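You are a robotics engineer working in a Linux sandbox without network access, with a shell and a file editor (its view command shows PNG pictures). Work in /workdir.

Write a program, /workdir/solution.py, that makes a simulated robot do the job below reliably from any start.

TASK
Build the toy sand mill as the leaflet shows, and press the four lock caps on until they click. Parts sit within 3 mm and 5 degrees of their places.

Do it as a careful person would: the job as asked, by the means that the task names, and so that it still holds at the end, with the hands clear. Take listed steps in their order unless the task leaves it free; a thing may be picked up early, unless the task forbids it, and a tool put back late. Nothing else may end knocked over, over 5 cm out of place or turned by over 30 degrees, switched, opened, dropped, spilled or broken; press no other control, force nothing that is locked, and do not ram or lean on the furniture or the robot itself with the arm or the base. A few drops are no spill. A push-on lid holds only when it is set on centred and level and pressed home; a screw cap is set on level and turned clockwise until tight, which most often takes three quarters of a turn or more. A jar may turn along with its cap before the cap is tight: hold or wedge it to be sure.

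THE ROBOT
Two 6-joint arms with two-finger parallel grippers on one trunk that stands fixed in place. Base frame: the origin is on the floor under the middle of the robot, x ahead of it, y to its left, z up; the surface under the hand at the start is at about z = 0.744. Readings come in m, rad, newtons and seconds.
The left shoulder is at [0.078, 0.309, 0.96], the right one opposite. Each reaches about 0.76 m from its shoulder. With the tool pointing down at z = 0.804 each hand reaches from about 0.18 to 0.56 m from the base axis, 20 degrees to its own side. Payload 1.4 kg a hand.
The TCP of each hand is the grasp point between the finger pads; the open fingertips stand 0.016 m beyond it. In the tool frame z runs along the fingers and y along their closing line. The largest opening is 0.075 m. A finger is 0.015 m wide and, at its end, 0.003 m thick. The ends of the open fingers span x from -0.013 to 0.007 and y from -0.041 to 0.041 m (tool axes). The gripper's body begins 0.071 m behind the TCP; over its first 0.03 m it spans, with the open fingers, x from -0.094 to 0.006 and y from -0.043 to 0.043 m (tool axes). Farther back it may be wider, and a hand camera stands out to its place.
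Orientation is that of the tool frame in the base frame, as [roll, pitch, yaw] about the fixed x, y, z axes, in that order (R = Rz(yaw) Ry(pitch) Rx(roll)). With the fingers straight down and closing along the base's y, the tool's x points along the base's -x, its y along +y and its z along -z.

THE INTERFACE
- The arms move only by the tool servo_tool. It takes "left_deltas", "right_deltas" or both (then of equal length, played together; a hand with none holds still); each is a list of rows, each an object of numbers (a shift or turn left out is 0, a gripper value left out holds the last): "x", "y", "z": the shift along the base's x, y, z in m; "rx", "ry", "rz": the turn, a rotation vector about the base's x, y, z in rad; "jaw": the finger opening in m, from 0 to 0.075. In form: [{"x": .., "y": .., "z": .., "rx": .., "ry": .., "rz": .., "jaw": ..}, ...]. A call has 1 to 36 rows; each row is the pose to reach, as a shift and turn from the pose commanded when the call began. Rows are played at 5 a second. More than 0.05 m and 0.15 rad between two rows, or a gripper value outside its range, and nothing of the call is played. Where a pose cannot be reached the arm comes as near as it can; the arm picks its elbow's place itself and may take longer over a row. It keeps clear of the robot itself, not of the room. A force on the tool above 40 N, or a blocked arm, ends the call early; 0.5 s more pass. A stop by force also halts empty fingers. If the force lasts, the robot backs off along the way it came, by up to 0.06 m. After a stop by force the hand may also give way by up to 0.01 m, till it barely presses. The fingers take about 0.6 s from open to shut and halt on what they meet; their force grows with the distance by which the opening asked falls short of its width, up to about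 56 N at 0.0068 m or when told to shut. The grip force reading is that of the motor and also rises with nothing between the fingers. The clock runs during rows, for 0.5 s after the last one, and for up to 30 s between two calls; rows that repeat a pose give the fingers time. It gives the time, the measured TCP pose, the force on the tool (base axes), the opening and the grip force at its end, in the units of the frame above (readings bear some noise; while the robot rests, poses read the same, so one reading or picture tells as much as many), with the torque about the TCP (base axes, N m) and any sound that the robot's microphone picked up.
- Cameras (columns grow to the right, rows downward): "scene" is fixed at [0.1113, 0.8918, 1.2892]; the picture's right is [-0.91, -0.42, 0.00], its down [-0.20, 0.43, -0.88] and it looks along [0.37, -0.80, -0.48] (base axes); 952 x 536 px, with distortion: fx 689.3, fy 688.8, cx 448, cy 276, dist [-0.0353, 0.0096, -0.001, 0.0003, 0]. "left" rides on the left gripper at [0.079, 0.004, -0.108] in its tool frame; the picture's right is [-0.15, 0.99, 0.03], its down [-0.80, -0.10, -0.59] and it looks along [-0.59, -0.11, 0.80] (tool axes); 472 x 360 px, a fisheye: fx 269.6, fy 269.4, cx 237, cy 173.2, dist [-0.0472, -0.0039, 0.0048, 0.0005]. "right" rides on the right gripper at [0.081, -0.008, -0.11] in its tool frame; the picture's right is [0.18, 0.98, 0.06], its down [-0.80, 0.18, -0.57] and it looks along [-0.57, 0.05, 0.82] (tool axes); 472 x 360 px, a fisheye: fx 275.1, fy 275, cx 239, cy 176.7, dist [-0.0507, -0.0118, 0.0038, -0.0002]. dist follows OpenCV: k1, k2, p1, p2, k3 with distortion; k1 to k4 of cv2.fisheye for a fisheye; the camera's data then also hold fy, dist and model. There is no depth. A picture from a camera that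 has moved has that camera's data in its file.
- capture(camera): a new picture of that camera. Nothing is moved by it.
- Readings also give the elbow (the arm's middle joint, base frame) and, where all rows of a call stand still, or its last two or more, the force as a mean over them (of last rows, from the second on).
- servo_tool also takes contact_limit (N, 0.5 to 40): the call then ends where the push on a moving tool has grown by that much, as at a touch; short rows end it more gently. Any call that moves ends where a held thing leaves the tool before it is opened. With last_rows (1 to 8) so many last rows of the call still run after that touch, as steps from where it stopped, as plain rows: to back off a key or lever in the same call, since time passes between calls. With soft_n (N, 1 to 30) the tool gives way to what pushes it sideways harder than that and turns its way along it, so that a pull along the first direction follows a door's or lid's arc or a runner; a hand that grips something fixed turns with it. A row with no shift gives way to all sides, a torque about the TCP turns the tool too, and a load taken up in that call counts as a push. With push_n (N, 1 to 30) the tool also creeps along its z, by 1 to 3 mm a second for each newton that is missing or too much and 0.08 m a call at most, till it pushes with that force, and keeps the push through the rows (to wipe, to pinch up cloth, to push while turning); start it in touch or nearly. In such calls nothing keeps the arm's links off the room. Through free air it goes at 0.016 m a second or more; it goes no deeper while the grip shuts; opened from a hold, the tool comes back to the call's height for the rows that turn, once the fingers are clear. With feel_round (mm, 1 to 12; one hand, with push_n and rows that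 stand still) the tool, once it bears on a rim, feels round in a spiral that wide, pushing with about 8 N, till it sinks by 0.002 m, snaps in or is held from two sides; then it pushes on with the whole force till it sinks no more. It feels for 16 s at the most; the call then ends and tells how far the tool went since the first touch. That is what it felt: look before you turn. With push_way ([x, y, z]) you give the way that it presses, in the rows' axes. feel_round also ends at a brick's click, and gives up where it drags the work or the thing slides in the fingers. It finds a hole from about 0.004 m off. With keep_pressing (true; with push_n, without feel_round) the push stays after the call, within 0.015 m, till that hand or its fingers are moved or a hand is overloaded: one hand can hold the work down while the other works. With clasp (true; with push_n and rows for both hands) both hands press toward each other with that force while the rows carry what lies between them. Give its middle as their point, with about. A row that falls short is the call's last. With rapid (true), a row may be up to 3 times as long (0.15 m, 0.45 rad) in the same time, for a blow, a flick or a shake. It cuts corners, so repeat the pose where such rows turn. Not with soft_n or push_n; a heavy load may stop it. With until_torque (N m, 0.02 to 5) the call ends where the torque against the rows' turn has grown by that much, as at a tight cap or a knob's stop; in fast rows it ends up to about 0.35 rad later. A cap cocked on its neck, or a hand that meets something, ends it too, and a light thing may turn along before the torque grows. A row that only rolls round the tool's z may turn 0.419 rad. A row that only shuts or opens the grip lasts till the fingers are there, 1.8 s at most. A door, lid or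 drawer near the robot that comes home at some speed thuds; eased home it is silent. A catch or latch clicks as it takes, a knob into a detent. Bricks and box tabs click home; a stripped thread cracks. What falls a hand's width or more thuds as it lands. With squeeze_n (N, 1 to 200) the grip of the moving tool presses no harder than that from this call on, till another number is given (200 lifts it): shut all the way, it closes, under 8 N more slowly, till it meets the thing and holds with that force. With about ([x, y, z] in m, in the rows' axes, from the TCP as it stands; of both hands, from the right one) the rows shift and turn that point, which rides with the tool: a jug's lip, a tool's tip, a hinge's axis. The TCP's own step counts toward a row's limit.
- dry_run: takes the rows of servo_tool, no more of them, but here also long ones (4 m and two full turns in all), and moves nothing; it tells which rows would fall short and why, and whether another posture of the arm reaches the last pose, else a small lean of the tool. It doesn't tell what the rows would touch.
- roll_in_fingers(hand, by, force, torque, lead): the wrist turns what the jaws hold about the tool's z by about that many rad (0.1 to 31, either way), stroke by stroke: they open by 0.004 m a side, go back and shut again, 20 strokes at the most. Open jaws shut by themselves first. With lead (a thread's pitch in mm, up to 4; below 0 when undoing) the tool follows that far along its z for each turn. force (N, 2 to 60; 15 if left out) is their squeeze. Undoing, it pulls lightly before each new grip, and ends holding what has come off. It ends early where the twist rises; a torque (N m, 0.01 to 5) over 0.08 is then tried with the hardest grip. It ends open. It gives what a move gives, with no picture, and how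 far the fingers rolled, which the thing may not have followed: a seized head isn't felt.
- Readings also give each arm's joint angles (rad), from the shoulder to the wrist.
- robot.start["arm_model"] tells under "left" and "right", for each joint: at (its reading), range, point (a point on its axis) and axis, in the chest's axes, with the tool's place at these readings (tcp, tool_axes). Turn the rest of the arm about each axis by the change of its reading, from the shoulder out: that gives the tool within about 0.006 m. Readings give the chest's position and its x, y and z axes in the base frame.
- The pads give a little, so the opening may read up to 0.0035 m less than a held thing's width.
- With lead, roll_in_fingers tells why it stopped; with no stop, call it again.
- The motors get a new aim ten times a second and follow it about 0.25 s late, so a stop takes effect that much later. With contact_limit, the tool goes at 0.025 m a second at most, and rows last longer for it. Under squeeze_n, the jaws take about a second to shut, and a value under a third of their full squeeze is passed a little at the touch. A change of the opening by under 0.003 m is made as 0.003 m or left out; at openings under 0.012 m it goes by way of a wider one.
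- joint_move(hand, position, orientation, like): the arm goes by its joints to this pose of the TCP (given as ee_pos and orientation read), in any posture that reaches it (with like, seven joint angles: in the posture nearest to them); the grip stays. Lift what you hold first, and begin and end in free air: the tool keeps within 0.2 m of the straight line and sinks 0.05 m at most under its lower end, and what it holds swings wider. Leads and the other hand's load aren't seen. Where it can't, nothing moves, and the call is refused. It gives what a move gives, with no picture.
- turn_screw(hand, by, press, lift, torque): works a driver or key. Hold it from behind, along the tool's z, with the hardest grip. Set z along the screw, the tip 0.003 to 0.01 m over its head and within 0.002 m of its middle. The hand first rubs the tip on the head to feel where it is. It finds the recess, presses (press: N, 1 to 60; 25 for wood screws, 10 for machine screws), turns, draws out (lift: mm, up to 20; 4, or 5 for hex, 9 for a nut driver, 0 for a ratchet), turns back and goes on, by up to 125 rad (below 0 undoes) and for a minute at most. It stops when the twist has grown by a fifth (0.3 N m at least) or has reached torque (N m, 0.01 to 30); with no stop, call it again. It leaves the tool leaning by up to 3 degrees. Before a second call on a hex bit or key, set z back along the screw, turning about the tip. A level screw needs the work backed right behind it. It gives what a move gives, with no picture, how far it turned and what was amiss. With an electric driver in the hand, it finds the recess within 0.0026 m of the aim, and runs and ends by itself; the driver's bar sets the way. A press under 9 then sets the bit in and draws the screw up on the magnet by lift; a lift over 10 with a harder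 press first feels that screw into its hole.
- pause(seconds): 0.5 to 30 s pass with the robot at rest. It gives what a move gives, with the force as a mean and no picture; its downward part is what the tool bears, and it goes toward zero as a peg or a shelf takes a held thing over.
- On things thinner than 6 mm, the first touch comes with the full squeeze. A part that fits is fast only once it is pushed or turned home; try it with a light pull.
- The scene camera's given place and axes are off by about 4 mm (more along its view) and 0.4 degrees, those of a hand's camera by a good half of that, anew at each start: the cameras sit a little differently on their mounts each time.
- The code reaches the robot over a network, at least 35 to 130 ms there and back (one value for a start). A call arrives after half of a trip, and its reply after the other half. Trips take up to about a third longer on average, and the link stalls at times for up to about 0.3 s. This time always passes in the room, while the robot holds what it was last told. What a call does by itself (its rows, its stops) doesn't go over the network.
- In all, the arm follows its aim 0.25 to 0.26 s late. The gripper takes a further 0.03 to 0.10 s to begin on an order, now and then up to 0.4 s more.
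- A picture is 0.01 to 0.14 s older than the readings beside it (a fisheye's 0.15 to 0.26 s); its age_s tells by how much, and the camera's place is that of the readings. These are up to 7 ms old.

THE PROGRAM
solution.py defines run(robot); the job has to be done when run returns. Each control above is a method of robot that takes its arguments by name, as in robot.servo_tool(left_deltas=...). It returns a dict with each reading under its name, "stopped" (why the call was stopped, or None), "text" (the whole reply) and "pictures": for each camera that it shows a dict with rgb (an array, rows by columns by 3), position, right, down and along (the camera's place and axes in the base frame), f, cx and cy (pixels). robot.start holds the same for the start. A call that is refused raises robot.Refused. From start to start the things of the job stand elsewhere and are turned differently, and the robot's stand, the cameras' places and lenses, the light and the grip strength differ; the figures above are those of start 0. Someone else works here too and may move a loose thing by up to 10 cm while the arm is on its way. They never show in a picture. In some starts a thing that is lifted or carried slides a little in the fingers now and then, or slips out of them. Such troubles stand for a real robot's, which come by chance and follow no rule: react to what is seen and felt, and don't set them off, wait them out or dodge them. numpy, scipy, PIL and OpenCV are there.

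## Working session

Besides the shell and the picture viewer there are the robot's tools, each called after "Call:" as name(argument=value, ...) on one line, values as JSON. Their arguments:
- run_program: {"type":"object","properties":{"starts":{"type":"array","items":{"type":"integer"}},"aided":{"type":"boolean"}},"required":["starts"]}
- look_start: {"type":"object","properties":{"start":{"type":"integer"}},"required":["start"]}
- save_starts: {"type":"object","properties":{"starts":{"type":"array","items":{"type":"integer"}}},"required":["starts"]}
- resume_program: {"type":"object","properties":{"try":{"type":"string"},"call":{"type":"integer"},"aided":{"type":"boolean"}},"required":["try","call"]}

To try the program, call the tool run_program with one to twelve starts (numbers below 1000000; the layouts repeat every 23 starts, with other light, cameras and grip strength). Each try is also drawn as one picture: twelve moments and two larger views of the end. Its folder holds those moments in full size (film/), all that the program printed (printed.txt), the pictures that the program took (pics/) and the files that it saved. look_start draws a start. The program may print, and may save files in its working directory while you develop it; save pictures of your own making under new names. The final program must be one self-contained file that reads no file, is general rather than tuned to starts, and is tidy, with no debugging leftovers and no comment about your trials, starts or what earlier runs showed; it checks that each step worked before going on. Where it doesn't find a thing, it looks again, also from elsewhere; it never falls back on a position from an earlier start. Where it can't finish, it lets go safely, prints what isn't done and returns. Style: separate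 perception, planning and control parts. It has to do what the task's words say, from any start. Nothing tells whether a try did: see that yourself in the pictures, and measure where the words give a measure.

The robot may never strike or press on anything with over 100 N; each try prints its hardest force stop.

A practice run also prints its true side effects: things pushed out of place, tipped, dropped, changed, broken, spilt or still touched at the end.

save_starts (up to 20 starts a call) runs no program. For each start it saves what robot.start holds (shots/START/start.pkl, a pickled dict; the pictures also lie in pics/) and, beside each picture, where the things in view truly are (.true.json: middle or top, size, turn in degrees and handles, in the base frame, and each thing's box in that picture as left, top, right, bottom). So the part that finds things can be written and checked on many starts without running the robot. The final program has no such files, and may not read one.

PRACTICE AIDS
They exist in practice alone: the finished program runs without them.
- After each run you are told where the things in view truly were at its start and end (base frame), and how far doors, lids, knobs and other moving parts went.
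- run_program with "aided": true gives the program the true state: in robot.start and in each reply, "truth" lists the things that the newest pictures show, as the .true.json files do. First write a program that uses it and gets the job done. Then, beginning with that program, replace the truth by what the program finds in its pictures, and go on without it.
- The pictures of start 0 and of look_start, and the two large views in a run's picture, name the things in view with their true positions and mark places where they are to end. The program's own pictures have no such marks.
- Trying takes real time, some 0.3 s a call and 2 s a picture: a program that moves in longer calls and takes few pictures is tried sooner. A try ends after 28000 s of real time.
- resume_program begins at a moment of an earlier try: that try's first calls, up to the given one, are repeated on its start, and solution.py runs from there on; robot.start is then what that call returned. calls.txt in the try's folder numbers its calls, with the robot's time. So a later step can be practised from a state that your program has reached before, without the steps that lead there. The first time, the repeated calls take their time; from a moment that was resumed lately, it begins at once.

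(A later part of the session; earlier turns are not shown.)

```bash
cd /workdir && sed -n 1,330p src/d_world.py
```

```text
# ======================================================================================
# Perception: one Kalman filter over the parts, the cameras and the arms' true geometry
# ======================================================================================

Posture = collections.namedtuple("Posture", "joints lag gap gripping")


class Guess:
    """A pose, with the slopes of its twist by the filter's state."""

    def __init__(self, T, slopes):
        self.T, self.slopes = T, slopes

    def __matmul__(self, other):
        if isinstance(other, Guess):
            return Guess(self.T @ other.T, self.slopes + adjoint(self.T) @ other.slopes)
        return Guess(self.T @ other, self.slopes)

    def inverse(self):
        T = inverse(self.T)
        return Guess(T, -adjoint(T) @ self.slopes)


class Node:
    """An uncertain pose: six numbers of the state shift it and turn it about a pivot."""

    def __init__(self, world, T, sigmas):
        self.world, self.index = world, world.allot(sigmas)
        self.reference, self.pivot = T, T[:3, 3]

    def reset(self, T, sigmas, pivot=None):
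        self.reference, self.pivot = T, T[:3, 3] if pivot is None else np.asarray(pivot, float)
        self.world.x[self.index] = 0
        self.world.P[self.index] = self.world.P[:, self.index] = 0
        self.loosen(sigmas)

    def loosen(self, sigmas):
        self.world.P[self.index, self.index] += np.square(sigmas)

    def guess(self):
        x = self.world.x[self.index]
        slopes = np.zeros((6, len(self.world.x)))
        slopes[:, self.index] = adjoint(pose(self.pivot + x[:3]))
        return Guess(pose(self.pivot + x[:3], rot(x[3:])) @ shifted(self.reference, -self.pivot), slopes)


class ArmModel:
    """Where the tool truly is for given joint readings: offsets, sag, backlash and a wandering rest."""

    TERMS = np.array([[0.025, 0.02, 0.02, 0.055, 0.05, 0.06],       # offset
                      [0.004, 0.006, 0.006, 0.006, 0.006, 0.003],   # gain
                      [0, 0.0015, 0.0015, 0.002, 0.002, 0],         # sag per N m
                      [0, 0.002, 0.002, 0.002, 0.002, 0],           # backlash taken up by weight
                      [0.002, 0.0015, 0.0015, 0.002, 0.002, 0.002]])  # backlash taken up by friction
    WANDER = np.array([0.0013, 0.0012, 0.0015, 0.002, 0.002, 0.002])
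    MASSES = np.array([1.5, 1.0, 0.47, 0.4, 0.7])

    def __init__(self, world, kinematics, mount):
        self.world, self.kin, self.stated_mount = world, kinematics, mount
        self.terms, self.wander = world.allot(self.TERMS.ravel()), world.allot(self.WANDER)
        self.stand = Node(world, pose(kinematics.origin), [0.012, 0.012, 0.008, 0.012, 0.015, 0])
        self.flange = Node(world, np.eye(4), [0.0015, 0.001, 0.002, 0.004, 0.004, 0])
        self.mount = Node(world, mount, [0.002] * 3 + [0.004] * 3)

    def weight_torques(self, q):
        _, points, axes = self.kin.chain(q)
        centres = np.vstack([(points[1:5] + points[2:]) / 2, points[5] + 0.08 * axes[5]])
        moments = np.array([self.MASSES[max(j - 1, 0):] @ (centres[max(j - 1, 0):] - points[j]) for j in range(6)])
        return 9.81 * (moments[:, 0] * axes[:, 1] - moments[:, 1] * axes[:, 0])

    def corrected(self, q, lag):
        torques = self.weight_torques(q)
        features = np.array([np.ones(6), q - [0, 0.4, 1.4, 1, 0, 0], torques - [0, 6, 5, 0, 0, 0],
                             np.tanh(torques / [1, 0.3, 0.3, 0.08, 0.08, 1]), lag])
        x = self.world.x
        return q + (features * x[self.terms].reshape(-1, 6)).sum(0) + x[self.wander], features

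    def footing(self):
        return self.stand.guess() @ pose(-self.kin.origin)

    def tool(self, q, lag=np.zeros(6)):
        q, features = self.corrected(q, lag)
        T, points, axes = self.kin.chain(q)
        twists = np.vstack([np.cross(points, axes).T, axes.T])
        slopes = np.zeros((6, len(self.world.x)))
        slopes[:, self.terms] = np.tile(twists, len(features)) * features.ravel()
        slopes[:, self.wander] = twists
        return self.footing() @ Guess(T, slopes) @ self.flange.guess()

    def true_joints(self, T):
        """The true joint angles for one tool pose or a stack of them."""
        return self.kin.inverse(inverse(self.footing().T) @ T @ inverse(self.flange.guess().T))

    def slack(self, q):
        """Distance of true joint angles from the limits, which hold for the readings too."""
        return np.minimum(self.kin.slack(q), self.kin.slack(q - self.world.x[self.terms[:6]]))

    def joints_for(self, T, lag=np.zeros(6)):
        """Joint readings for a true tool pose, or for the nearest one that the arm reaches."""
        q = self.kin.nearest(T)
        for _ in range(3):
            q = self.kin.nearest(moved(T, difference(self.kin.forward(q), self.tool(q, lag).T)))
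        return q


class Part:
    """A part of the kit. Its holder is None on the table, a hand's name, or the part that it sits on."""

    def __init__(self, kind, node):
        self.kind, self.node, self.shape = kind, node, SHAPES[kind]
        self.holder, self.known, self.built = None, False, kind == "base"

    def play(self):
        """How far it may have moved unnoticed."""
        if self.holder in HANDS:
            return np.array([0.0015, 0.0005, 0.0015, 0.02, 0.04, 0.02])
        if self.holder is None:
            lean = 0.04 if self.kind in WHEELS else 0.002
            return np.array([0.002, 0.002, 0.0001, lean, lean, 0.03])
        return np.array([0.0006, 0.0006, 0.001, 0.012, 0.3 if self.kind in WHEELS else 0.012, 0.012])


class World:
    SIZE = 208
    BLUR = {"yellow": 0.3, "orange": 0.25, "dark": 0.5}

    def __init__(self, start):
        self.x, self.P, self.used = np.zeros(self.SIZE), np.zeros((self.SIZE, self.SIZE)), 0
        self.table = Node(self, pose([0, 0, 0.742]), [0, 0, 0.008, 0, 0, 0])
        self.size_index = self.allot([0.025])[0]
        self.swell = dict(zip(("scene",) + HANDS, self.allot([0.15] * 3)))
        self.x[list(self.swell.values())] = -0.18
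        stated = {name: Picture(name, data, {}).stated for name, data in start["pictures"].items()}
        self.scene_camera = Node(self, stated["scene"], [0.005] * 3 + [0.008] * 3)
        self.arms = {h: ArmModel(self, Kinematics(h, start), inverse(read_pose(start, h)) @ stated[h]) for h in HANDS}
        self.parts = [Part(kind, Node(self, np.eye(4), [0] * 6)) for kind, count in KIT.items() for _ in range(count)]
        self.base = self.parts[0]
        self.postures, self.tints, self.first_doubt = {}, {name: [] for name in stated}, self.P.copy()

    def allot(self, sigmas):
        index = np.arange(self.used, self.used + len(sigmas))
        self.P[index, index] = np.square(sigmas)
        self.used += len(sigmas)
        return index

    @property
    def scale(self):
        return 1 + self.x[self.size_index]

    @property
    def table_height(self):
        return self.table.guess().T[2, 3]

    def known(self):
        return [part for part in self.parts if part.known and (part.holder is not self.base or self.base.known)]

    def held(self, hand):
        return next((part for part in self.known() if part.holder == hand), None)

    def frame(self, holder, cache=None):
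        cache = {} if cache is None else cache
        if holder not in cache:
            if holder is None:
                cache[holder] = self.table.guess()
            elif holder in HANDS:
                cache[holder] = self.arms[holder].tool(*self.postures[holder][:2])
            else:
                cache[holder] = self.frame(holder.holder, cache) @ holder.node.guess()
        return cache[holder]

    def where(self, thing):
        """Pose of a part or of a hand's tool."""
        return self.frame(thing).T

    def scene(self):
        return [(part, self.where(part)) for part in self.known()]

    def attach(self, part, holder, T, doubt=1.0, pivot=None):
        """From now on the part rides on this holder, at about this pose in the room."""
        local = inverse(self.where(holder)) @ T
        part.holder, part.known = holder, True
        part.node.reset(local, part.play() * doubt, pivot)

    def lay(self, part, T, doubt=2.0):
        """Take the part to rest on the table, turned like this pose."""
        lowest = apply(T, part.shape.corners * self.scale)[:, 2].min()
        free = 8 if part.kind in WHEELS or T[2, 2] < 0.95 else 1
        self.attach(part, None, shifted(T, EZ * (self.table_height - lowest)),
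                    np.array([doubt, doubt, free, min(free, 3), min(free, 3), doubt]))

    def lose(self, part):
        """The part is somewhere on the table, likely near the spot under its last place."""
        self.lay(part, pose(self.where(part)[:3, 3]))
        part.known = False

    def advance(self, postures):
        """Take in new readings; what the arm models don't explain changes as the joints move."""
        for hand, posture in postures.items():
            travel = np.abs(posture.joints - self.postures.get(hand, posture).joints)
            kept = np.exp(-travel / 0.12 - min(travel.max() / 0.04, 0.1))
            index = self.arms[hand].wander
            self.x[index] *= kept
            self.P[index] *= kept[:, None]
            self.P[:, index] *= kept
            self.P[index, index] += (1 - kept ** 2) * ArmModel.WANDER ** 2
        self.postures = dict(postures)

    def view(self, picture):
        """The camera's pose, and each body's owner, kind and pose in the camera."""
        cache = {}
        if picture.name == "scene":
            camera = self.scene_camera.guess()
        else:
            camera = self.frame(picture.name, cache) @ self.arms[picture.name].mount.guess()
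        eye = camera.inverse()
        things = [(part, part.kind, eye @ self.frame(part, cache)) for part in self.known()]
        for hand, posture in self.postures.items():
            tool = eye @ self.frame(hand, cache)
            things += [(hand, "finger+", tool @ pose(EY * posture.gap / 2)),
                       (hand, "finger-", tool @ pose(-EY * posture.gap / 2)), (None, "palm", tool)]
            if hand != picture.name:
                points = self.arms[hand].kin.chain(posture.joints)[1]
                things.append((None, "bracket", tool))
                for kind, a, b in zip(("link", "link", "wrist"), points[1:], points[2:]):
                    things.append((None, kind, eye @ pose(a, turning(EZ, b - a))))
        return camera.T, things

    def bodies(self, things):
        return [(kind, guess.T, self.scale if kind in KIT else 1.0) for _, kind, guess in things]

    def learn_table(self, picture):
        tint, tints = picture.table_tint(self.table_height), self.tints[picture.name]
        if tint is not None:
            tints.append(tint)
        picture.table = np.median(tints or [USUAL_TABLE], 0)

    def observe(self, picture, watched=()):
        """Fit the state to a picture. Parts that don't match are sought in widening circles, and then left out.
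        Whether a part has moved in a hand is for that hand's camera to tell."""
        self.advance(picture.postures)
        picture.camera = self.view(picture)[0]
        self.learn_table(picture)
        x, P, strikes = self.x, self.P, collections.Counter()
        afar = [part for part in self.parts if part.holder in HANDS and part.holder != picture.name]
        for _ in range(5):
            self.x, self.P = x.copy(), P.copy()
            for part, count in strikes.items():
                part.node.loosen(part.play() * (0, 1, 3.5, 0)[count])
            ignored = [part for part in strikes if strikes[part] == 3]
            posterior, misfits = self.fit(picture, ignored)
            odd = [part for part, misfit in misfits.items() if part not in ignored
                   and (misfit > 22 or ((part in watched or strikes[part]) and shown([picture], part) is False))]
            if not odd:
                break
            strikes.update({part: 3 if part in afar else 1 for part in odd})
        self.P = posterior
        for part in ignored:
            picture.matches[part] = (picture.matches.get(part, (0,))[0] * (part not in afar), 0.0)

    def fit(self, picture, ignored):
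        """An iterated filter update on the edges. Gives the new covariance and each part's misfit."""
        prior, limit = self.x.copy(), None
        posterior, misfits = self.P, {}
        for _ in range(9):
            things = self.view(picture)[1]
            bodies = self.bodies(things)
            outline = self.telling_edges(picture, things)
            if not len(outline.body):
                break
            reach = self.reach(picture, outline, things)
            if limit is None:
                limit = min(reach.max(), 18.0)
                sure = np.percentile(np.append(reach[outline.body < len(self.known())], 50), 20)
                if sure > 14:
                    outline.common_shift(picture, bodies, min(1.5 * sure, 50))
            reach = np.clip(reach, 2.5, max(limit, 2.5))
            outline.seek(picture, bodies, reach)
            for again in range(2):
                things = self.view(picture)[1] if again else things
                H, g, misfits = self.normal_equations(picture, outline, things, reach, ignored)
                posterior = np.linalg.solve(np.eye(self.SIZE) + self.P @ H, self.P)
                self.x = prior - posterior @ (g + H @ (prior - self.x))
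            if limit <= 2.5:
                break
            limit /= 1.7
        picture.camera = self.view(picture)[0]
        return (posterior + posterior.T) / 2, misfits

    def telling_edges(self, picture, things):
        """The outlines of the parts and of the camera's own empty fingers. The sieve's glossy disc shows no colour
        when seen edge on, and in the hopper its near half is easily mixed up with the hopper's rim."""
        outline = Outline(picture, self.bodies(things), [
            index for index, (owner, kind, _) in enumerate(things)
            if kind in KIT or (owner == picture.name and not self.postures[owner].gripping)])
        for index, (_, kind, guess) in enumerate(things):
            if kind == "sieve":
                eye = unit(inverse(guess.T)[:3, 3])
                nested = any(k == "hopper" and np.linalg.norm((g.T - guess.T)[:3, 3]) < 0.053 for _, k, g in things)
                misleading = (abs(eye[2]) < 0.4) | (nested & (outline.local @ eye > -0.005))
                outline.keep(~(misleading & (outline.body == index) & (outline.local[:, 2] < 0.003)))
        return outline

    def reach(self, picture, outline, things):
        """How far from each outline point its edge may lie, in pixels."""
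        reach = np.zeros(len(outline.body))
        across = (picture.rays(outline.pixel + outline.normal) - unit(outline.point)) * picture.focal[0] ** 2
        across /= np.linalg.norm(outline.point, axis=1, keepdims=True)
        slopes = np.c_[across, np.cross(outline.point, across)]
        for index in np.unique(outline.body):
            own, twist = outline.body == index, things[index][2].slopes
            variance = ((slopes[own] @ (twist @ self.P @ twist.T)) * slopes[own]).sum(1)
            reach[own] = 2.5 + 2.5 * np.sqrt(np.abs(variance))
        return reach

    def normal_equations(self, picture, outline, things, reach, ignored):
        H, g, misfits = np.zeros_like(self.P), np.zeros_like(self.x), {}
        swell = self.swell[picture.name]
        picture.matches = {}
        for index in np.unique(outline.body):
            owner, kind, guess = things[index]
            is_part = kind in KIT
            residual, slopes, weight, matched = outline.equations(index, guess.T, self.scale if is_part else 1.0,
                                                                  self.x[swell], reach[outline.body == index] / 4)
            share = matched.mean()
            h, pull = slopes.T * weight @ slopes, slopes.T @ (weight * residual)
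            damping = np.linalg.inv(np.eye(8) + h @ self.shared_error(picture, kind, guess.T))
            h, pull = damping @ h, damping @ pull
            chain = np.vstack([guess.slopes, np.zeros((2, self.SIZE))])
```

```bash
cd /workdir && sed -n 330,654p src/d_world.py
```

```text
            chain = np.vstack([guess.slopes, np.zeros((2, self.SIZE))])
            chain[6, self.size_index] = chain[7, swell] = is_part
            trusted = share > 0.4 and len(residual) >= 6 and owner not in ignored
            if is_part:
                own = chain[:, owner.node.index] * owner.play()
                misfits[owner] = trusted * (pull @ own) @ np.linalg.solve(own.T @ h @ own + np.eye(6), pull @ own)
                picture.matches[owner] = (len(residual), share)
            if trusted:
                H += chain.T @ h @ chain
                g += chain.T @ pull
        return H, g, misfits

    def shared_error(self, picture, kind, T):
        """Covariance of the error that all edges of one body have in common."""
        shape = SHAPES[kind]
        centre = apply(T, shape.centre)
        pixels = self.BLUR.get(PAINT.get(kind, "dark"), 0.15)
        shift = math.hypot(pixels * np.linalg.norm(centre) / picture.focal[0], 0.00007)
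        about = np.eye(8)
        about[:6, :6] = adjoint(pose(centre))
        return about * np.square([shift] * 3 + [shift / shape.radius] * 3 + [0.001, pixels]) @ about.T

    def replay(self, pictures):
        """Estimate everything anew from these pictures, beginning at the present best guess."""
        now = self.postures
        self.P = self.first_doubt * 0.1
        for part in self.known():
            self.lay(part, self.where(part))
        for picture in pictures:
            self.observe(picture)
        self.advance(now)
        return self


# ======================================================================================
# Perception: finding parts on the table
# ======================================================================================

class Finder:
    """Looks for parts that aren't known yet in pictures whose cameras' poses are."""

    def __init__(self, world, pictures):
        self.world, self.pictures = world, pictures
        self.likes, self.robot_bodies = [], []
        now = world.postures
        for picture in pictures:
            world.postures = picture.postures
            robot = [body for body in world.bodies(world.view(picture)[1]) if body[0] not in KIT]
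            self.robot_bodies.append(robot)
            self.likes.append(self.colour_maps(picture, robot))
        world.postures = now

    @staticmethod
    def colour_maps(picture, robot):
        """At half size: how much each pixel looks like each paint, and how much like none."""
        size = (picture.width // 2, picture.height // 2)
        rgb = cv2.resize(picture.rgb, size, interpolation=cv2.INTER_AREA).astype(np.float32)
        pixels = np.stack(np.meshgrid(np.arange(1.5, picture.width, 4), np.arange(1.5, picture.height, 4)), -1)
        hidden = (first_hits(robot, picture.rays(pixels.reshape(-1, 2)))[0] >= 0).reshape(pixels.shape[:2])
        clear = cv2.resize((picture.inside(pixels, 0) & ~hidden).astype(np.float32), size) > 0.9
        colours = chroma(rgb)
        maps = {paint: likeness(colours, paint, picture.table) for paint in COLOURS}
        maps["none"] = (1 - np.max(list(maps.values()), axis=0)) * clear
        maps["white"] = likeness(colours, "white", picture.table) * np.clip((rgb.min(2) - 60) / 30, 0, 1) * clear
        maps["table"] = maps["none"] * (np.linalg.norm(colours - picture.table, axis=-1) < 0.085) * (rgb.max(2) > 55)
        return {name: (255 * value).astype(np.uint8) for name, value in maps.items()}

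    def votes(self, points, names):
        """For points in the room, the sums of some colour maps over the pictures."""
        total = np.zeros((len(names), len(points)))
        for picture, maps in zip(self.pictures, self.likes):
            pixels = picture.locate(points)
            seen = np.flatnonzero(picture.inside(pixels, 1))
            u, v = ((pixels[seen] + 0.5) / 2).astype(int).T
            total[:, seen] += np.array([maps[name][v, u] for name in names]) / 255
        return total

    def support(self, points, paint):
        """From -1.5 to 1: whether the pictures agree that there is something of this paint at the points."""
        own, bare = self.votes(points, (paint, "none"))
        bare = np.maximum(bare - own, 0) if paint == "white" else bare
        return (own - 1.5 * bare) / (own + bare + 0.7)

    def bare_table(self, spots):
        """Whether the pictures show the table top at these spots (x, y)."""
        table, bare = self.votes(level(spots, self.world.table_height), ("table", "none"))
        return table > 0.6 * bare + 0.2

    def table_top(self):
        """Spots on the table top (x, y), each with its distance from the edge and from things that aren't parts."""
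        x, y = np.meshgrid(np.arange(0.17, 0.8, 0.015), np.arange(-0.8, 0.8, 0.015))
        spots = np.c_[x.ravel(), y.ravel()]
        top = self.bare_table(spots)
        for height in (0.005, 0.04):
            top |= self.taken(level(spots, self.world.table_height + height), 0.02)
        inland = ndimage.distance_transform_edt(ndimage.binary_closing(top.reshape(x.shape), np.ones((3, 3)))) * 0.015
        return np.dstack([x, y, inland])[::2, ::2][inland[::2, ::2] > 0]

    def hot_spots(self, kind, height):
        """Separate places on the table where something of this kind's paint shows at this height."""
        x, y = np.meshgrid(np.arange(0.1, 0.92, 0.008), np.arange(-0.95, 0.95, 0.008))
        spots = level(np.c_[x.ravel(), y.ravel()], height)
        support = self.support(spots, PAINT[kind]).reshape(x.shape)
        support = ndimage.uniform_filter(support, {"base": 13, "deck": 9, "hopper": 4, "sieve": 3}.get(kind, 1)).ravel()
        spots, support = spots[support > -0.6], support[support > -0.6]
        support[self.taken(spots, 0.004) | (self.votes(spots, [PAINT[kind]])[0] < 0.3)] = -9
        radius = SHAPES[kind].radius
        around = self.bare_table((spots[:, None, :2] + circle(radius + 0.012, 12)).reshape(-1, 2))
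        doubt = np.maximum(0.65 - around.reshape(-1, 12).mean(1), 0)
        if kind == "deck":
            doubt += np.maximum(self.support(spots + 0.09 * EZ, "white") + 0.3, 0)
        support -= doubt
        for _ in range(5):
            if support.max(initial=-9) < -0.8:
                return
            best = support.argmax()
            support[np.linalg.norm(spots - spots[best], axis=1) < max(0.8 * radius, 0.018)] = -9
            yield spots[best] * [1, 1, 0], doubt[best]

    def candidates(self, kind, lean, count):
        """The most promising poses of a part that rests with this lean."""
        world, shape = self.world, SHAPES[kind]
        rest = pose(turn=rot(EX * lean))
        rest = shifted(rest, -apply(rest, shape.centre * world.scale))
        rest[2, 3] += world.table_height - apply(rest, shape.corners * world.scale)[:, 2].min()
        probes = apply(rest, shape.spread(28, 0.002) * world.scale)
        core = shape.spread(200, 0.002)
        core = apply(rest, core[np.linalg.norm(core - shape.centre, axis=1).argmin()] * world.scale)
        upright = abs(math.sin(lean)) < 0.01
        yaws = [0.0] if kind in ROUND and upright else np.radians(np.arange(0, 180 if upright else 360, 12))
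        turned = np.array([probes @ rot(EZ * yaw).T for yaw in yaws])
        grid = level(np.array(list(itertools.product(range(-2, 3), repeat=2))), 0)
        scored = []
        for spot, doubt in self.hot_spots(kind, core[2]):
            spots = np.tile(spot, (len(yaws), 1))
            for step in np.array([0.3, 0.15, 0.06]) * min(shape.radius, 0.055):
                points = spots[:, None, None] + step * grid[:, None] + turned[:, None]
                score = self.support(points.reshape(-1, 3), PAINT[kind]).reshape(points.shape[:3]).mean(2)
                spots = spots + step * grid[(score - 0.001 * (grid ** 2).sum(1)).argmax(1)]
            score = score.max(1)
            peaks = np.flatnonzero(score >= ndimage.maximum_filter1d(score, 5, mode="wrap"))
            peaks = peaks[np.argsort(-score[peaks])[:2]]
            scored += [(score[i] - doubt, spots[i], yaws[i]) for i in peaks if score[i] > -0.4]
        return [pose(spot, rot(EZ * yaw)) @ rest for _, spot, yaw in sorted(scored, key=lambda s: -s[0])[:count]]

    def taken(self, points, margin):
        return clearances(self.world, self.world.known(), points, margin + 0.001) < margin

    def refine(self, kind, T):
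        """Slide and turn a pose onto the edges. Gives the pose, the share of matched edges and their number."""
        world = self.world
        centre = apply(T, SHAPES[kind].centre)
        others = [(part.kind, world.where(part)) for part in world.known()]
        views = []
        for picture, robot in zip(self.pictures, self.robot_bodies):
            eye = inverse(picture.camera)
            bodies = [(k, eye @ other, world.scale) for k, other in others] + robot
            if picture.inside(picture.locate(centre[None]))[0]:
                count = len(Outline(picture, [(kind, eye @ T, world.scale)] + bodies, [0]).body)
                views.append((count, picture, eye, bodies))
        views = sorted((v for v in views if v[0] >= 8), key=lambda v: -v[0])[:4]
        shares, matched = [0.0], 0.0
        for reach in (9.0, 5.0, 3.0, 3.0) if views else ():
            H, g, shares, matched = np.diag([1e3, 1e3, 5.0]), np.zeros(3), [], 0.0
            for _, picture, eye, bodies in views:
                bodies = [(kind, eye @ T, world.scale)] + bodies
                outline = Outline(picture, bodies, [0])
                outline.seek(picture, bodies, reach)
                residual, slopes, weight, good = outline.equations(0, eye @ T, world.scale, -0.18, reach / 3.6)
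                slopes = slopes[:, :6] @ adjoint(eye @ pose(T[:3, 3]))[:, [0, 1, 5]]
                shares.append(good.sum() / max(len(good), 1))
                matched += good.sum()
                H += slopes.T * weight @ slopes
                g += slopes.T @ (weight * residual)
            if np.mean(shares) < 0.3:
                break
            step = -np.linalg.solve(H, g)
            T = moved(T, np.array([step[0], step[1], 0, 0, 0, step[2]]))
        return T, float(np.mean(sorted(shares)[len(shares) // 3:])), matched

    def best_pose(self, part, lean):
        """The share of matched edges and the pose that fits best for a part that rests with this lean."""
        def best_of(candidates, best, enough):
            for T in candidates:
                if best[0] > enough:
                    break
                T, share, matched = self.refine(part.kind, T)
                inside = self.taken(apply(T, part.shape.spread(28, 0.002) * self.world.scale), -0.001).mean()
                if matched >= 18 and inside < 0.05 and share > best[0]:
                    best = share, T
            return best

        last = [T for T in [self.world.where(part)] if abs(lean_of(part.kind, T) - lean) < 0.1]
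        share, T = best_of(self.candidates(part.kind, lean, 5) + last, (0.4, None), 0.9)
        if T is not None and (part.kind not in ROUND or abs(T[2, 2]) < 0.99):
            centre = apply(T, part.shape.centre * self.world.scale)
            yaws = np.radians(np.arange(22.5, 180 if T[2, 2] > 0.99 else 360, 22.5))
            turned = (pose(centre, rot(EZ * yaw)) @ shifted(T, -centre) for yaw in yaws)
            share, T = best_of(turned, (share, T), 1.0 if part.kind == "deck" else 0.9)
        return share, T

    def find(self, part, leans, least):
        """A part's pose, turned as near to its last one as its symmetry allows, or None."""
        share, T = max((self.best_pose(part, lean) for lean in leans), key=lambda found: found[0])
        if share <= least:
            return None
        return min(T @ symmetries(part.kind), key=lambda twin: apart(twin, self.world.where(part)))


def find_base(world, pictures):
    """Make the base known from the one picture that shows it best, and give that picture."""
    x, P, now = world.x.copy(), world.P.copy(), world.postures
    best = (45, None, None)
    for picture in pictures:
        world.learn_table(picture)
    for picture in pictures:
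        for T in Finder(world, [picture]).candidates("base", 0.0, 2):
            world.lay(world.base, T, 6.0)
            world.observe(picture)
            count, share = picture.matches.get(world.base, (0, 0.0))
            if share > 0.8 and abs(world.scale - 1) < 0.08:
                best = max(best, (count * share ** 3, picture, T), key=lambda b: b[0])
            world.x, world.P, world.postures, world.base.known = x.copy(), P.copy(), now, False
            picture.camera = picture.stated
        if best[0] > 90:
            break
    if best[1] is not None:
        world.lay(world.base, best[2], 6.0)
    return best[1]


def make_map(world, pictures):
    """Calibrate the cameras on the base, then find the other parts and calibrate on them too."""
    now = world.postures
    if not world.base.known:
        seed = find_base(world, pictures)
        if seed is None:
            return
        centre = world.where(world.base)[None, :3, 3]
        off_centre = lambda p: (p is not seed) * np.linalg.norm((p.locate(centre)[0] - p.middle) / p.focal + [0, 0.25])
        for picture in sorted(pictures, key=off_centre):
            x, P = world.x.copy(), world.P.copy()
            world.observe(picture)
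            count, share = picture.matches.get(world.base, (0, 0.0))
            if count < 25 or share < 0.7:
                world.x, world.P = x, P
                picture.matches = {}
    for least in (0.7, 0.62):
        for picture in pictures:
            world.advance(picture.postures)
            if len(picture.matches) < 3:
                picture.camera = world.view(picture)[0]
        finder = Finder(world, pictures)
        for part in world.parts:
            T = None if part.known else finder.find(part, [0.0], least)
            if T is not None:
                world.lay(part, T)
        world.replay(sorted(pictures, key=lambda p: p.name != "scene"))
        if len(world.known()) == len(world.parts):
            break
    world.advance(now)


def regain(world, part, pictures):
    """Move a part's believed pose to where, some way around, its silhouette covers its colour best."""
    rng, shape, scale = np.random.default_rng(0), part.shape, world.scale
    local, holder, paint = part.node.guess().T, world.where(part.holder), PAINT[part.kind]
    centre, views = apply(local, shape.centre * scale), []
    for picture in pictures:
        camera, things = world.view(picture)
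        others = [body for thing, body in zip(things, world.bodies(things)) if thing[0] is not part]
        eye = inverse(camera) @ holder
        rays = unit(apply(eye, centre + (shape.radius + 0.015) * rng.uniform(-1, 1, (900, 3))))
        rays = rays[picture.inside(picture.project(rays))]
        if len(rays):
            which, depth = first_hits(others, rays)
            gain = likeness(chroma(picture.sample(picture.project(rays)[None])[0]), paint, picture.table) - 0.5
            explained = np.array([PAINT.get(body[0]) == paint for body in others] + [False])[which]
            views.append((eye, rays, depth, np.where(explained, np.minimum(gain, 0), gain)))

    def varied(step):
        step = step * part.play()
        return pose(centre + step[:3], rot(step[3:])) @ shifted(local, -centre)

    def loss(step):
        T = varied(step)
        return 0.01 * step @ step - sum(gain[first_hits([(part.kind, eye @ T, scale)], rays)[1] < depth].sum()
                                        for eye, rays, depth, gain in views)

    steps = rng.normal(0, 9, (80, 6))
    for _ in range(12):
        best = np.array(sorted(steps, key=loss)[:12])
        steps = np.vstack([best[:3], rng.multivariate_normal(best.mean(0), 1.4 * np.cov(best.T) + 0.1 * np.eye(6), 45)])
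    world.attach(part, part.holder, holder @ varied(steps[0]), 1.5)


def track(world, pictures, parts):
    """Follow parts through pictures of one moment. Gives those that are neither where they were nor near there."""
    def observe():
        for picture in pictures:
            world.observe(picture, parts)

    observe()
    for part in sorted(parts, key=lambda part: part is not world.base):
        if shown(pictures, part) is False:
            dbg("      regain", part.kind)  # dev
            before = world.x.copy(), world.P.copy(), part.node.reference, part.node.pivot
            regain(world, part, pictures)
            observe()
            if not shown(pictures, part):
                world.x, world.P, part.node.reference, part.node.pivot = before
                yield part


def clearances(world, parts, points, far):
    """Each point's distance from the nearest of these parts, up to a limit."""
    nearest, scale = np.full(len(points), float(far)), world.scale
    for part in parts:
        T = world.where(part)
        middle = apply(T, part.shape.centre * scale)
        near = np.flatnonzero(((points - middle) ** 2).sum(1) < (part.shape.radius * scale + far) ** 2)
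        if len(near):
            distance = part.shape.distance(apply(inverse(T), points[near]) / scale) * scale
            nearest[near] = np.minimum(nearest[near], distance)
    return nearest
```

```bash
cd /workdir && sed -n 1,270p src/e_plan.py
```

```text
# ======================================================================================
# Planning: where the parts belong
# ======================================================================================

class Seat:
    """A part's place in the mill: its spot over the base (mm), and the points of other seats that carry it."""

    ENTRY = {"short": PIN_HEIGHT, "tall": PIN_HEIGHT, "big": 14.0, "small": 14.0, "deck": PIN_HEIGHT + DECK_SINK,
             "cap": PIN_HEIGHT - DECK_THICKNESS, "hopper": COLLAR_TOP - DECK_THICKNESS,
             "sieve": HOPPER_HEIGHT - LEDGE_HEIGHT}
    # Sideways, in height and in angle. Wheels and the sieve are seen less well, and sit either home or far off.
    TOLERANCES = collections.defaultdict(lambda: (0.003, 0.003, 0.07), big=(0.0045, 0.004, 0.07),
                                         small=(0.0045, 0.004, 0.07), sieve=(0.004, 0.0028, 0.1))

    def __init__(self, kind, spot, anchors):
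        self.kind, self.spot, self.anchors, self.part = kind, np.array(spot, float), anchors, None
        self.entry = self.ENTRY.get(kind, 0) * MM

    def nominal(self, world):
        return world.where(world.base) @ pose(self.spot * MM * world.scale)

    def actual(self, world):
        """The pose that fits the carrying parts as they really stand."""
        T, size = self.nominal(world), MM * world.scale
        if any(seat.part is None for seat, _ in self.anchors):
            return T
        wanted = np.array([(x, y, self.spot[2]) - self.spot for _, (x, y) in self.anchors]) * size
        found = np.array([apply(inverse(T) @ world.where(seat.part), point + (self.spot - seat.spot) * size)
                          for (seat, _), point in zip(self.anchors, wanted)])
        a, b = wanted - wanted.mean(0), found - found.mean(0)
        turn = rot(EZ * math.atan2(np.cross(a, b)[:, 2].sum(), (a * b).sum() + 1e-9))
        return T @ pose(found.mean(0) - turn @ wanted.mean(0), turn)

    def centring(self, world):
        """The shift that takes a part with play in this seat half way back to the mill's middle."""
        return (inverse(self.actual(world)) @ self.nominal(world))[:3, 3] * [0.5, 0.5, 0]

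    def offset(self, world, part):
        """How far a part is from this seat: sideways, in height and in angle, leaving out turns that don't matter."""
        T = inverse(self.actual(world)) @ world.where(part)
        axes = [1] if self.kind in WHEELS else [2] if self.kind in ROUND else [0, 1, 2]
        return np.array([np.linalg.norm(T[:2, 3]), abs(T[2, 3]), math.acos(min(np.abs(np.diag(T)[axes]).min(), 1))])

    def holds(self, world, part):
        return bool(np.all(self.offset(world, part) < self.TOLERANCES[self.kind]))

    def fill(self, part):
        self.part, part.built = part, True


def leaflet(base):
    """The seats in the order of the leaflet's steps."""
    ground = Seat("base", (0, 0, 0), [])
    ground.part = base
    seats, below, z = [], {1: ground, -1: ground}, PLATE_HEIGHT
    for frame, wheel in zip(FRAMES, WHEELS):
        below = {j: Seat(frame, (0, j * PIN_Y, z), [(below[j], (i * PIN_X, j * PIN_Y)) for i in (1, -1)]) for j in below}
        axle = Seat(wheel, (0, 0, z + BAR_TOP[frame] + AXLE_RADIUS), [(below[j], (0, j * PIN_Y)) for j in below])
        seats += [below[1], below[-1], axle]
        z += POST_HEIGHT[frame]
    pins = [(below[j], (i * PIN_X, j * PIN_Y)) for i, j in CORNERS]
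    deck = Seat("deck", (0, 0, z - DECK_SINK), pins)
    caps = [Seat("cap", (x, y, z + DECK_THICKNESS), [(frame, (x, y))]) for frame, (x, y) in pins]
    hopper = Seat("hopper", (0, 0, z + DECK_THICKNESS + 1.2), [(deck, (0, 0))])
    return seats + [deck] + caps + [hopper, Seat("sieve", hopper.spot + LEDGE_HEIGHT * EZ, [(hopper, (0, 0))])]


# ======================================================================================
# Planning: room to move
# ======================================================================================

class Obstacles:
    """The table, the robot's trunk and some parts at given poses, as points."""

    FAR = 0.03
    TRUNK = np.array([(x, y, z) for y in np.arange(-0.44, 0.441, 0.01)
                      for x, z in [(0.16, 0.78), (0.16, 0.8), (0.16, 0.82), (0.16, 0.84)]
                      + [(x, 0.86) for x in np.arange(0.06, 0.161, 0.02)]])

    def __init__(self, world, scene):
        self.world, self.table = world, world.table_height
        self.points = np.vstack([self.TRUNK] + [apply(T, part.shape.skin * world.scale) for part, T in scene])
        self.tree = cKDTree(self.points)

    def distance(self, shape, T, scale=1.0):
        near = self.tree.query_ball_point(apply(T, shape.centre * scale), shape.radius * scale + self.FAR)
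        local = apply(inverse(T), self.points[near]) / scale
        local = local[((local > shape.low - self.FAR) & (local < shape.high + self.FAR)).all(1)]
        return min(shape.distance(local).min() * scale, self.FAR) if len(local) else self.FAR

    def height(self, shape, T, scale=1.0):
        return (shape.corners @ T[2, :3]).min() * scale + T[2, 3] - self.table

    def finger_room(self, tool, opening):
        return min(self.distance(SHAPES["finger+"], tool @ pose(EY * opening / 2)),
                   self.distance(SHAPES["finger-"], tool @ pose(-EY * opening / 2)))

    def finger_height(self, tool, opening):
        return min(self.height(SHAPES["finger+"], tool @ pose(EY * opening / 2)),
                   self.height(SHAPES["finger-"], tool @ pose(-EY * opening / 2)))

    def room(self, hand, tool, opening, q=None):
        """The least distance between the arm and the obstacles; its bulky bodies count as 4 mm nearer."""
        arm = self.world.arms[hand]
        read, points, _ = arm.kin.chain(arm.true_joints(tool) if q is None else q)
        elbow, wrist, centre = apply(tool @ inverse(read), points[2:5])
        bodies = [("palm", tool), ("bracket", tool), ("wrist", pose(wrist, turning(EZ, centre - wrist))),
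                  ("link", pose(elbow, turning(EZ, wrist - elbow)))]
        bulk = min(min(self.distance(SHAPES[kind], T) - 0.004, self.height(SHAPES[kind], T)) for kind, T in bodies)
        return min(bulk, self.finger_room(tool, opening))


def joint_line(a, b, step=0.07):
    return list(np.linspace(a, b, int(np.abs((b - a) * [1, 1, 1, 0.7, 0.6, 0.5]).max() / step) + 2)[1:])


def route(world, hand, goal, opening):
    """Joint angles along a way to the goal's joint angles: up, across and down, as low as is safe."""
    arm, start = world.arms[hand], world.postures[hand].joints
    obstacles = Obstacles(world, [(part, T) for part, T in world.scene() if part.holder != hand])
    load = [(part.shape, part.node.guess().T) for part in world.known() if part.holder == hand]

    def room(q):
        tool = arm.tool(q).T
        rooms = [obstacles.room(hand, tool, opening, q), tool[2, 3] - (0.02 if load else 0.11) - obstacles.table]
        for shape, T in load:
            rooms += [obstacles.distance(shape, tool @ T, world.scale), obstacles.height(shape, tool @ T, world.scale)]
        return min(rooms)

    def rise(q, height):
        way, T = [q], arm.kin.forward(q)
        while T[2, 3] < height - 0.01:
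            T = shifted(T, 0.02 * EZ)
            way.append(arm.kin.nearest(T))
        return way

    best = (-np.inf, None)
    lowest = min(arm.kin.forward(q)[2, 3] for q in (start, goal))
    for height in np.arange(lowest, max(lowest, obstacles.table + 0.36) + 0.01, 0.04):
        up, down = rise(start, height), rise(goal, height)[::-1]
        across = joint_line(up[-1], down[0])
        least = min(room(q) for q in [up[-1]] + across)
        best = max(best, (least, up[1:] + across + down[1:]), key=lambda b: b[0])
        if least > 0.022:
            break
    return best[1]


def viewpoints(world, spot, distance, parked):
    """Up to two hands with tool poses from which their cameras see a spot from near by and from different sides."""
    obstacles, views = Obstacles(world, world.scene()), []
    for hand, swing, tilt, extra in itertools.product(HANDS, (-0.9, -0.45, 0, 0.45, 0.9), (-0.3, 0, 0.25, 0.5, 0.75),
                                                      (0, 0.05, 0.12, 0.22)):
        arm = world.arms[hand]
        x, y, _ = spot - arm.kin.origin
        turn = rot(EZ * (math.atan2(y, x) + swing)) @ rot(EY * (math.pi - tilt))
        T = pose(spot - turn @ [-0.03, 0, distance + extra], turn)
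        if (T[0, 3] > 0.2 and T[2, 3] > obstacles.table + 0.12 and arm.slack(arm.true_joints(T)) > 0.15
                and obstacles.room(hand, T, WIDEST) > 0.024):
            views.append((6 * extra + abs(tilt - 0.3) + 0.5 * (hand in parked), hand, T, turn @ [-0.4, 0, 0.9]))
    pairs = itertools.combinations(views, 2)
    return [view[1:3] for view in min(pairs, key=lambda p: p[0][0] + p[1][0] + p[0][3] @ p[1][3], default=views)]


# ======================================================================================
# Planning: how to hold a part, and where to take it
# ======================================================================================

PICK_SLACK, RELEASE_SLACK, WIDEST, PAD_GIVE = 0.02, 0.011, 0.075, 0.001
TILTS = np.radians([-45, -37, -30, -22, -12, 0, 10, 20, 30, 38, 45, 50, 55, 60, 64, 68, 72, 76, 80])
Handle = collections.namedtuple("Handle", "point axis is_round width overlap cost skews", defaults=[(0,)])
Move = collections.namedtuple("Move", "cost part hand hold goal action")


class Hold(collections.namedtuple("Hold", "T width cost way seated")):
    """The tool's pose in a part's frame before and after the fingers shut, and the side that it comes from.
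    Without a width, the shut fingers only press on the part."""

    def opening(self, slack):
        return min(self.width + slack, WIDEST) if self.width else 0.0


def handles(kind):
    """Places to grip, in mm. The fingertips go past the point by the overlap."""
    if kind == "base":
        for i, j in CORNERS:
            yield Handle((i * PIN_X, j * PIN_Y, PLATE_HEIGHT + 7), EZ, True, 2 * PIN_RADIUS, 4.5, 0)
    elif kind in FRAMES:
        yield Handle((0, 0, BAR_TOP[kind] - 6), EY, False, 9.5, 11, 0)
        for side in (1, -1):
            yield Handle((side * PIN_X, 0, POST_HEIGHT[kind] - 12), EZ, True, 2 * POST_RADIUS, 7, 2)
            yield Handle((side * PIN_X, 0, POST_HEIGHT[kind] + 7), EZ, True, 2 * PIN_RADIUS, 5.5, 12)
    elif kind in WHEELS:
        yield Handle((0, 0, 0), EY, False, 2 * DRUM_HALF, -5 - DRUM_RADIUS[kind] / 4, 0)
        for side in (1, -1):
            yield Handle((0, side * 38, 0), EY, True, 2 * AXLE_RADIUS, 8, 8, (0, 0.4, -0.4))
    elif kind == "hopper":
        yield Handle((0, 0, SPOUT_HEIGHT / 2), EZ, True, 2 * SPOUT_RADIUS, 4, 3)
        for way in level(unit(circle(1, 24)), 0):
            yield Handle((HOPPER_RADIUS - 1) * way + HOPPER_HEIGHT * EZ, way, False, HOPPER_WALL, 4.2, 0)
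    elif kind == "sieve":
        yield Handle((0, 0, 15), EZ, True, 2 * KNOB_RADIUS, 8.5, 0)
        yield Handle((0, 0, 1), EZ, True, 2 * SIEVE_RADIUS, 8, 3)
    elif kind == "cap":
        yield Handle((0, 0, 8), EZ, True, 2 * CAP_RADIUS, 5.7, 0)
        yield Handle((0, 0, CAP_HEIGHT / 2), EZ, False, CAP_HEIGHT, 6.5, 3)
    else:
        yield Handle((0, 0, COLLAR_TOP - 4), EZ, True, 2 * COLLAR_RADIUS, 8.5, 0)


def tool_turn(line, up, tilt):
    """Tool axes with this closing line, tilted about it from pointing down; and that downward direction."""
    down = unit(line * (up @ line) - up)
    back, cos, sin = skew(line) @ down, math.cos(tilt), math.sin(tilt)
    return np.array([cos * back + sin * down, line, cos * down - sin * back]).T, down


def holds(kind, up, scale):
    """Ways to hold a part with a level closing line; up is given in the part's frame."""
    found = []
    for point, axis, is_round, width, overlap, cost, skews in handles(kind):
        if not is_round:
            lines = [axis, -axis] if abs(axis @ up) < 0.4 else []
        elif abs(axis @ up) > 0.9:
            lines = [rot(axis * k * math.pi / 12) @ EX for k in range(24)]
        else:
            lines = [unit(np.cross(axis, up)) * side for side in (1, -1)]
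        point, way = np.array(point) * scale * MM, EZ if width == HOPPER_WALL else up
        for line, tilt in itertools.product(lines, TILTS):
            R, down = tool_turn(line, way, tilt)
            sink = overlap - 6 * math.cos(tilt) - TIP_HALF * abs(math.sin(tilt))
            tip = overlap * R[:, 2] if overlap < 0 else 6 * R[:, 2] + sink * down
            T = pose((tip - TIP_LENGTH * R[:, 2]) * MM, R)
            hold = Hold(pose(point) @ T, width * MM * scale, cost, way, pose(point) @ T)
            found += [hold._replace(T=pose(point, rot(up * angle)) @ T, cost=cost + 15 * abs(angle)) for angle in skews]
    return found


def touches(kind, up, scale):
    """Ways to press the shut fingertips on the top of a low part."""
    if kind in ("deck", "sieve") and up[2] > 0.9:
        points = level(circle(40, 12), DECK_THICKNESS) if kind == "deck" else level(circle(24, 12), 2.3)
    elif kind == "cap":
        points = [CAP_HEIGHT * EZ if up[2] > 0.9 else 6 * EZ + CAP_RADIUS * up]
    elif kind in FRAMES and up[2] < 0.5:
        points = [(x, 0, z) + POST_RADIUS * up for x in (PIN_X, -PIN_X) for z in (8, POST_HEIGHT[kind] - 8)]
    else:
        points = []
    found, side = [], unit(np.cross(up, EX))
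    for k, tilt, roll in itertools.product(range(24), TILTS[TILTS > 0.7], (0, math.pi / 2, -math.pi / 2)):
        R = tool_turn(rot(up * k * math.pi / 12) @ side, up, tilt)[0]
        corner = R @ [TIP_HALF if roll == 0 else 2.8, 0, TIP_LENGTH]
        for point in points:
            T = pose((point * scale - corner) * MM, R @ rot(EZ * roll))
            found.append(Hold(T, 0.0, 0.0, up, T))
    return found


class Planner:
    """Plans moves for one part, held or not, in a scene: a list of parts with their poses."""

    RELAY_COST, DRAG = 2.0, 0.05
    RIGHTING = {"cap": (0, 12, 25), "hopper": (0, 12), "sieve": (40, 60)}

    def __init__(self, world, part, scene):
        self.world, self.part, self.T = world, part, world.where(part)
        self.others = Obstacles(world, [(other, T) for other, T in scene if other is not part])
        self.own = Obstacles(world, [(part, np.eye(4))])
```

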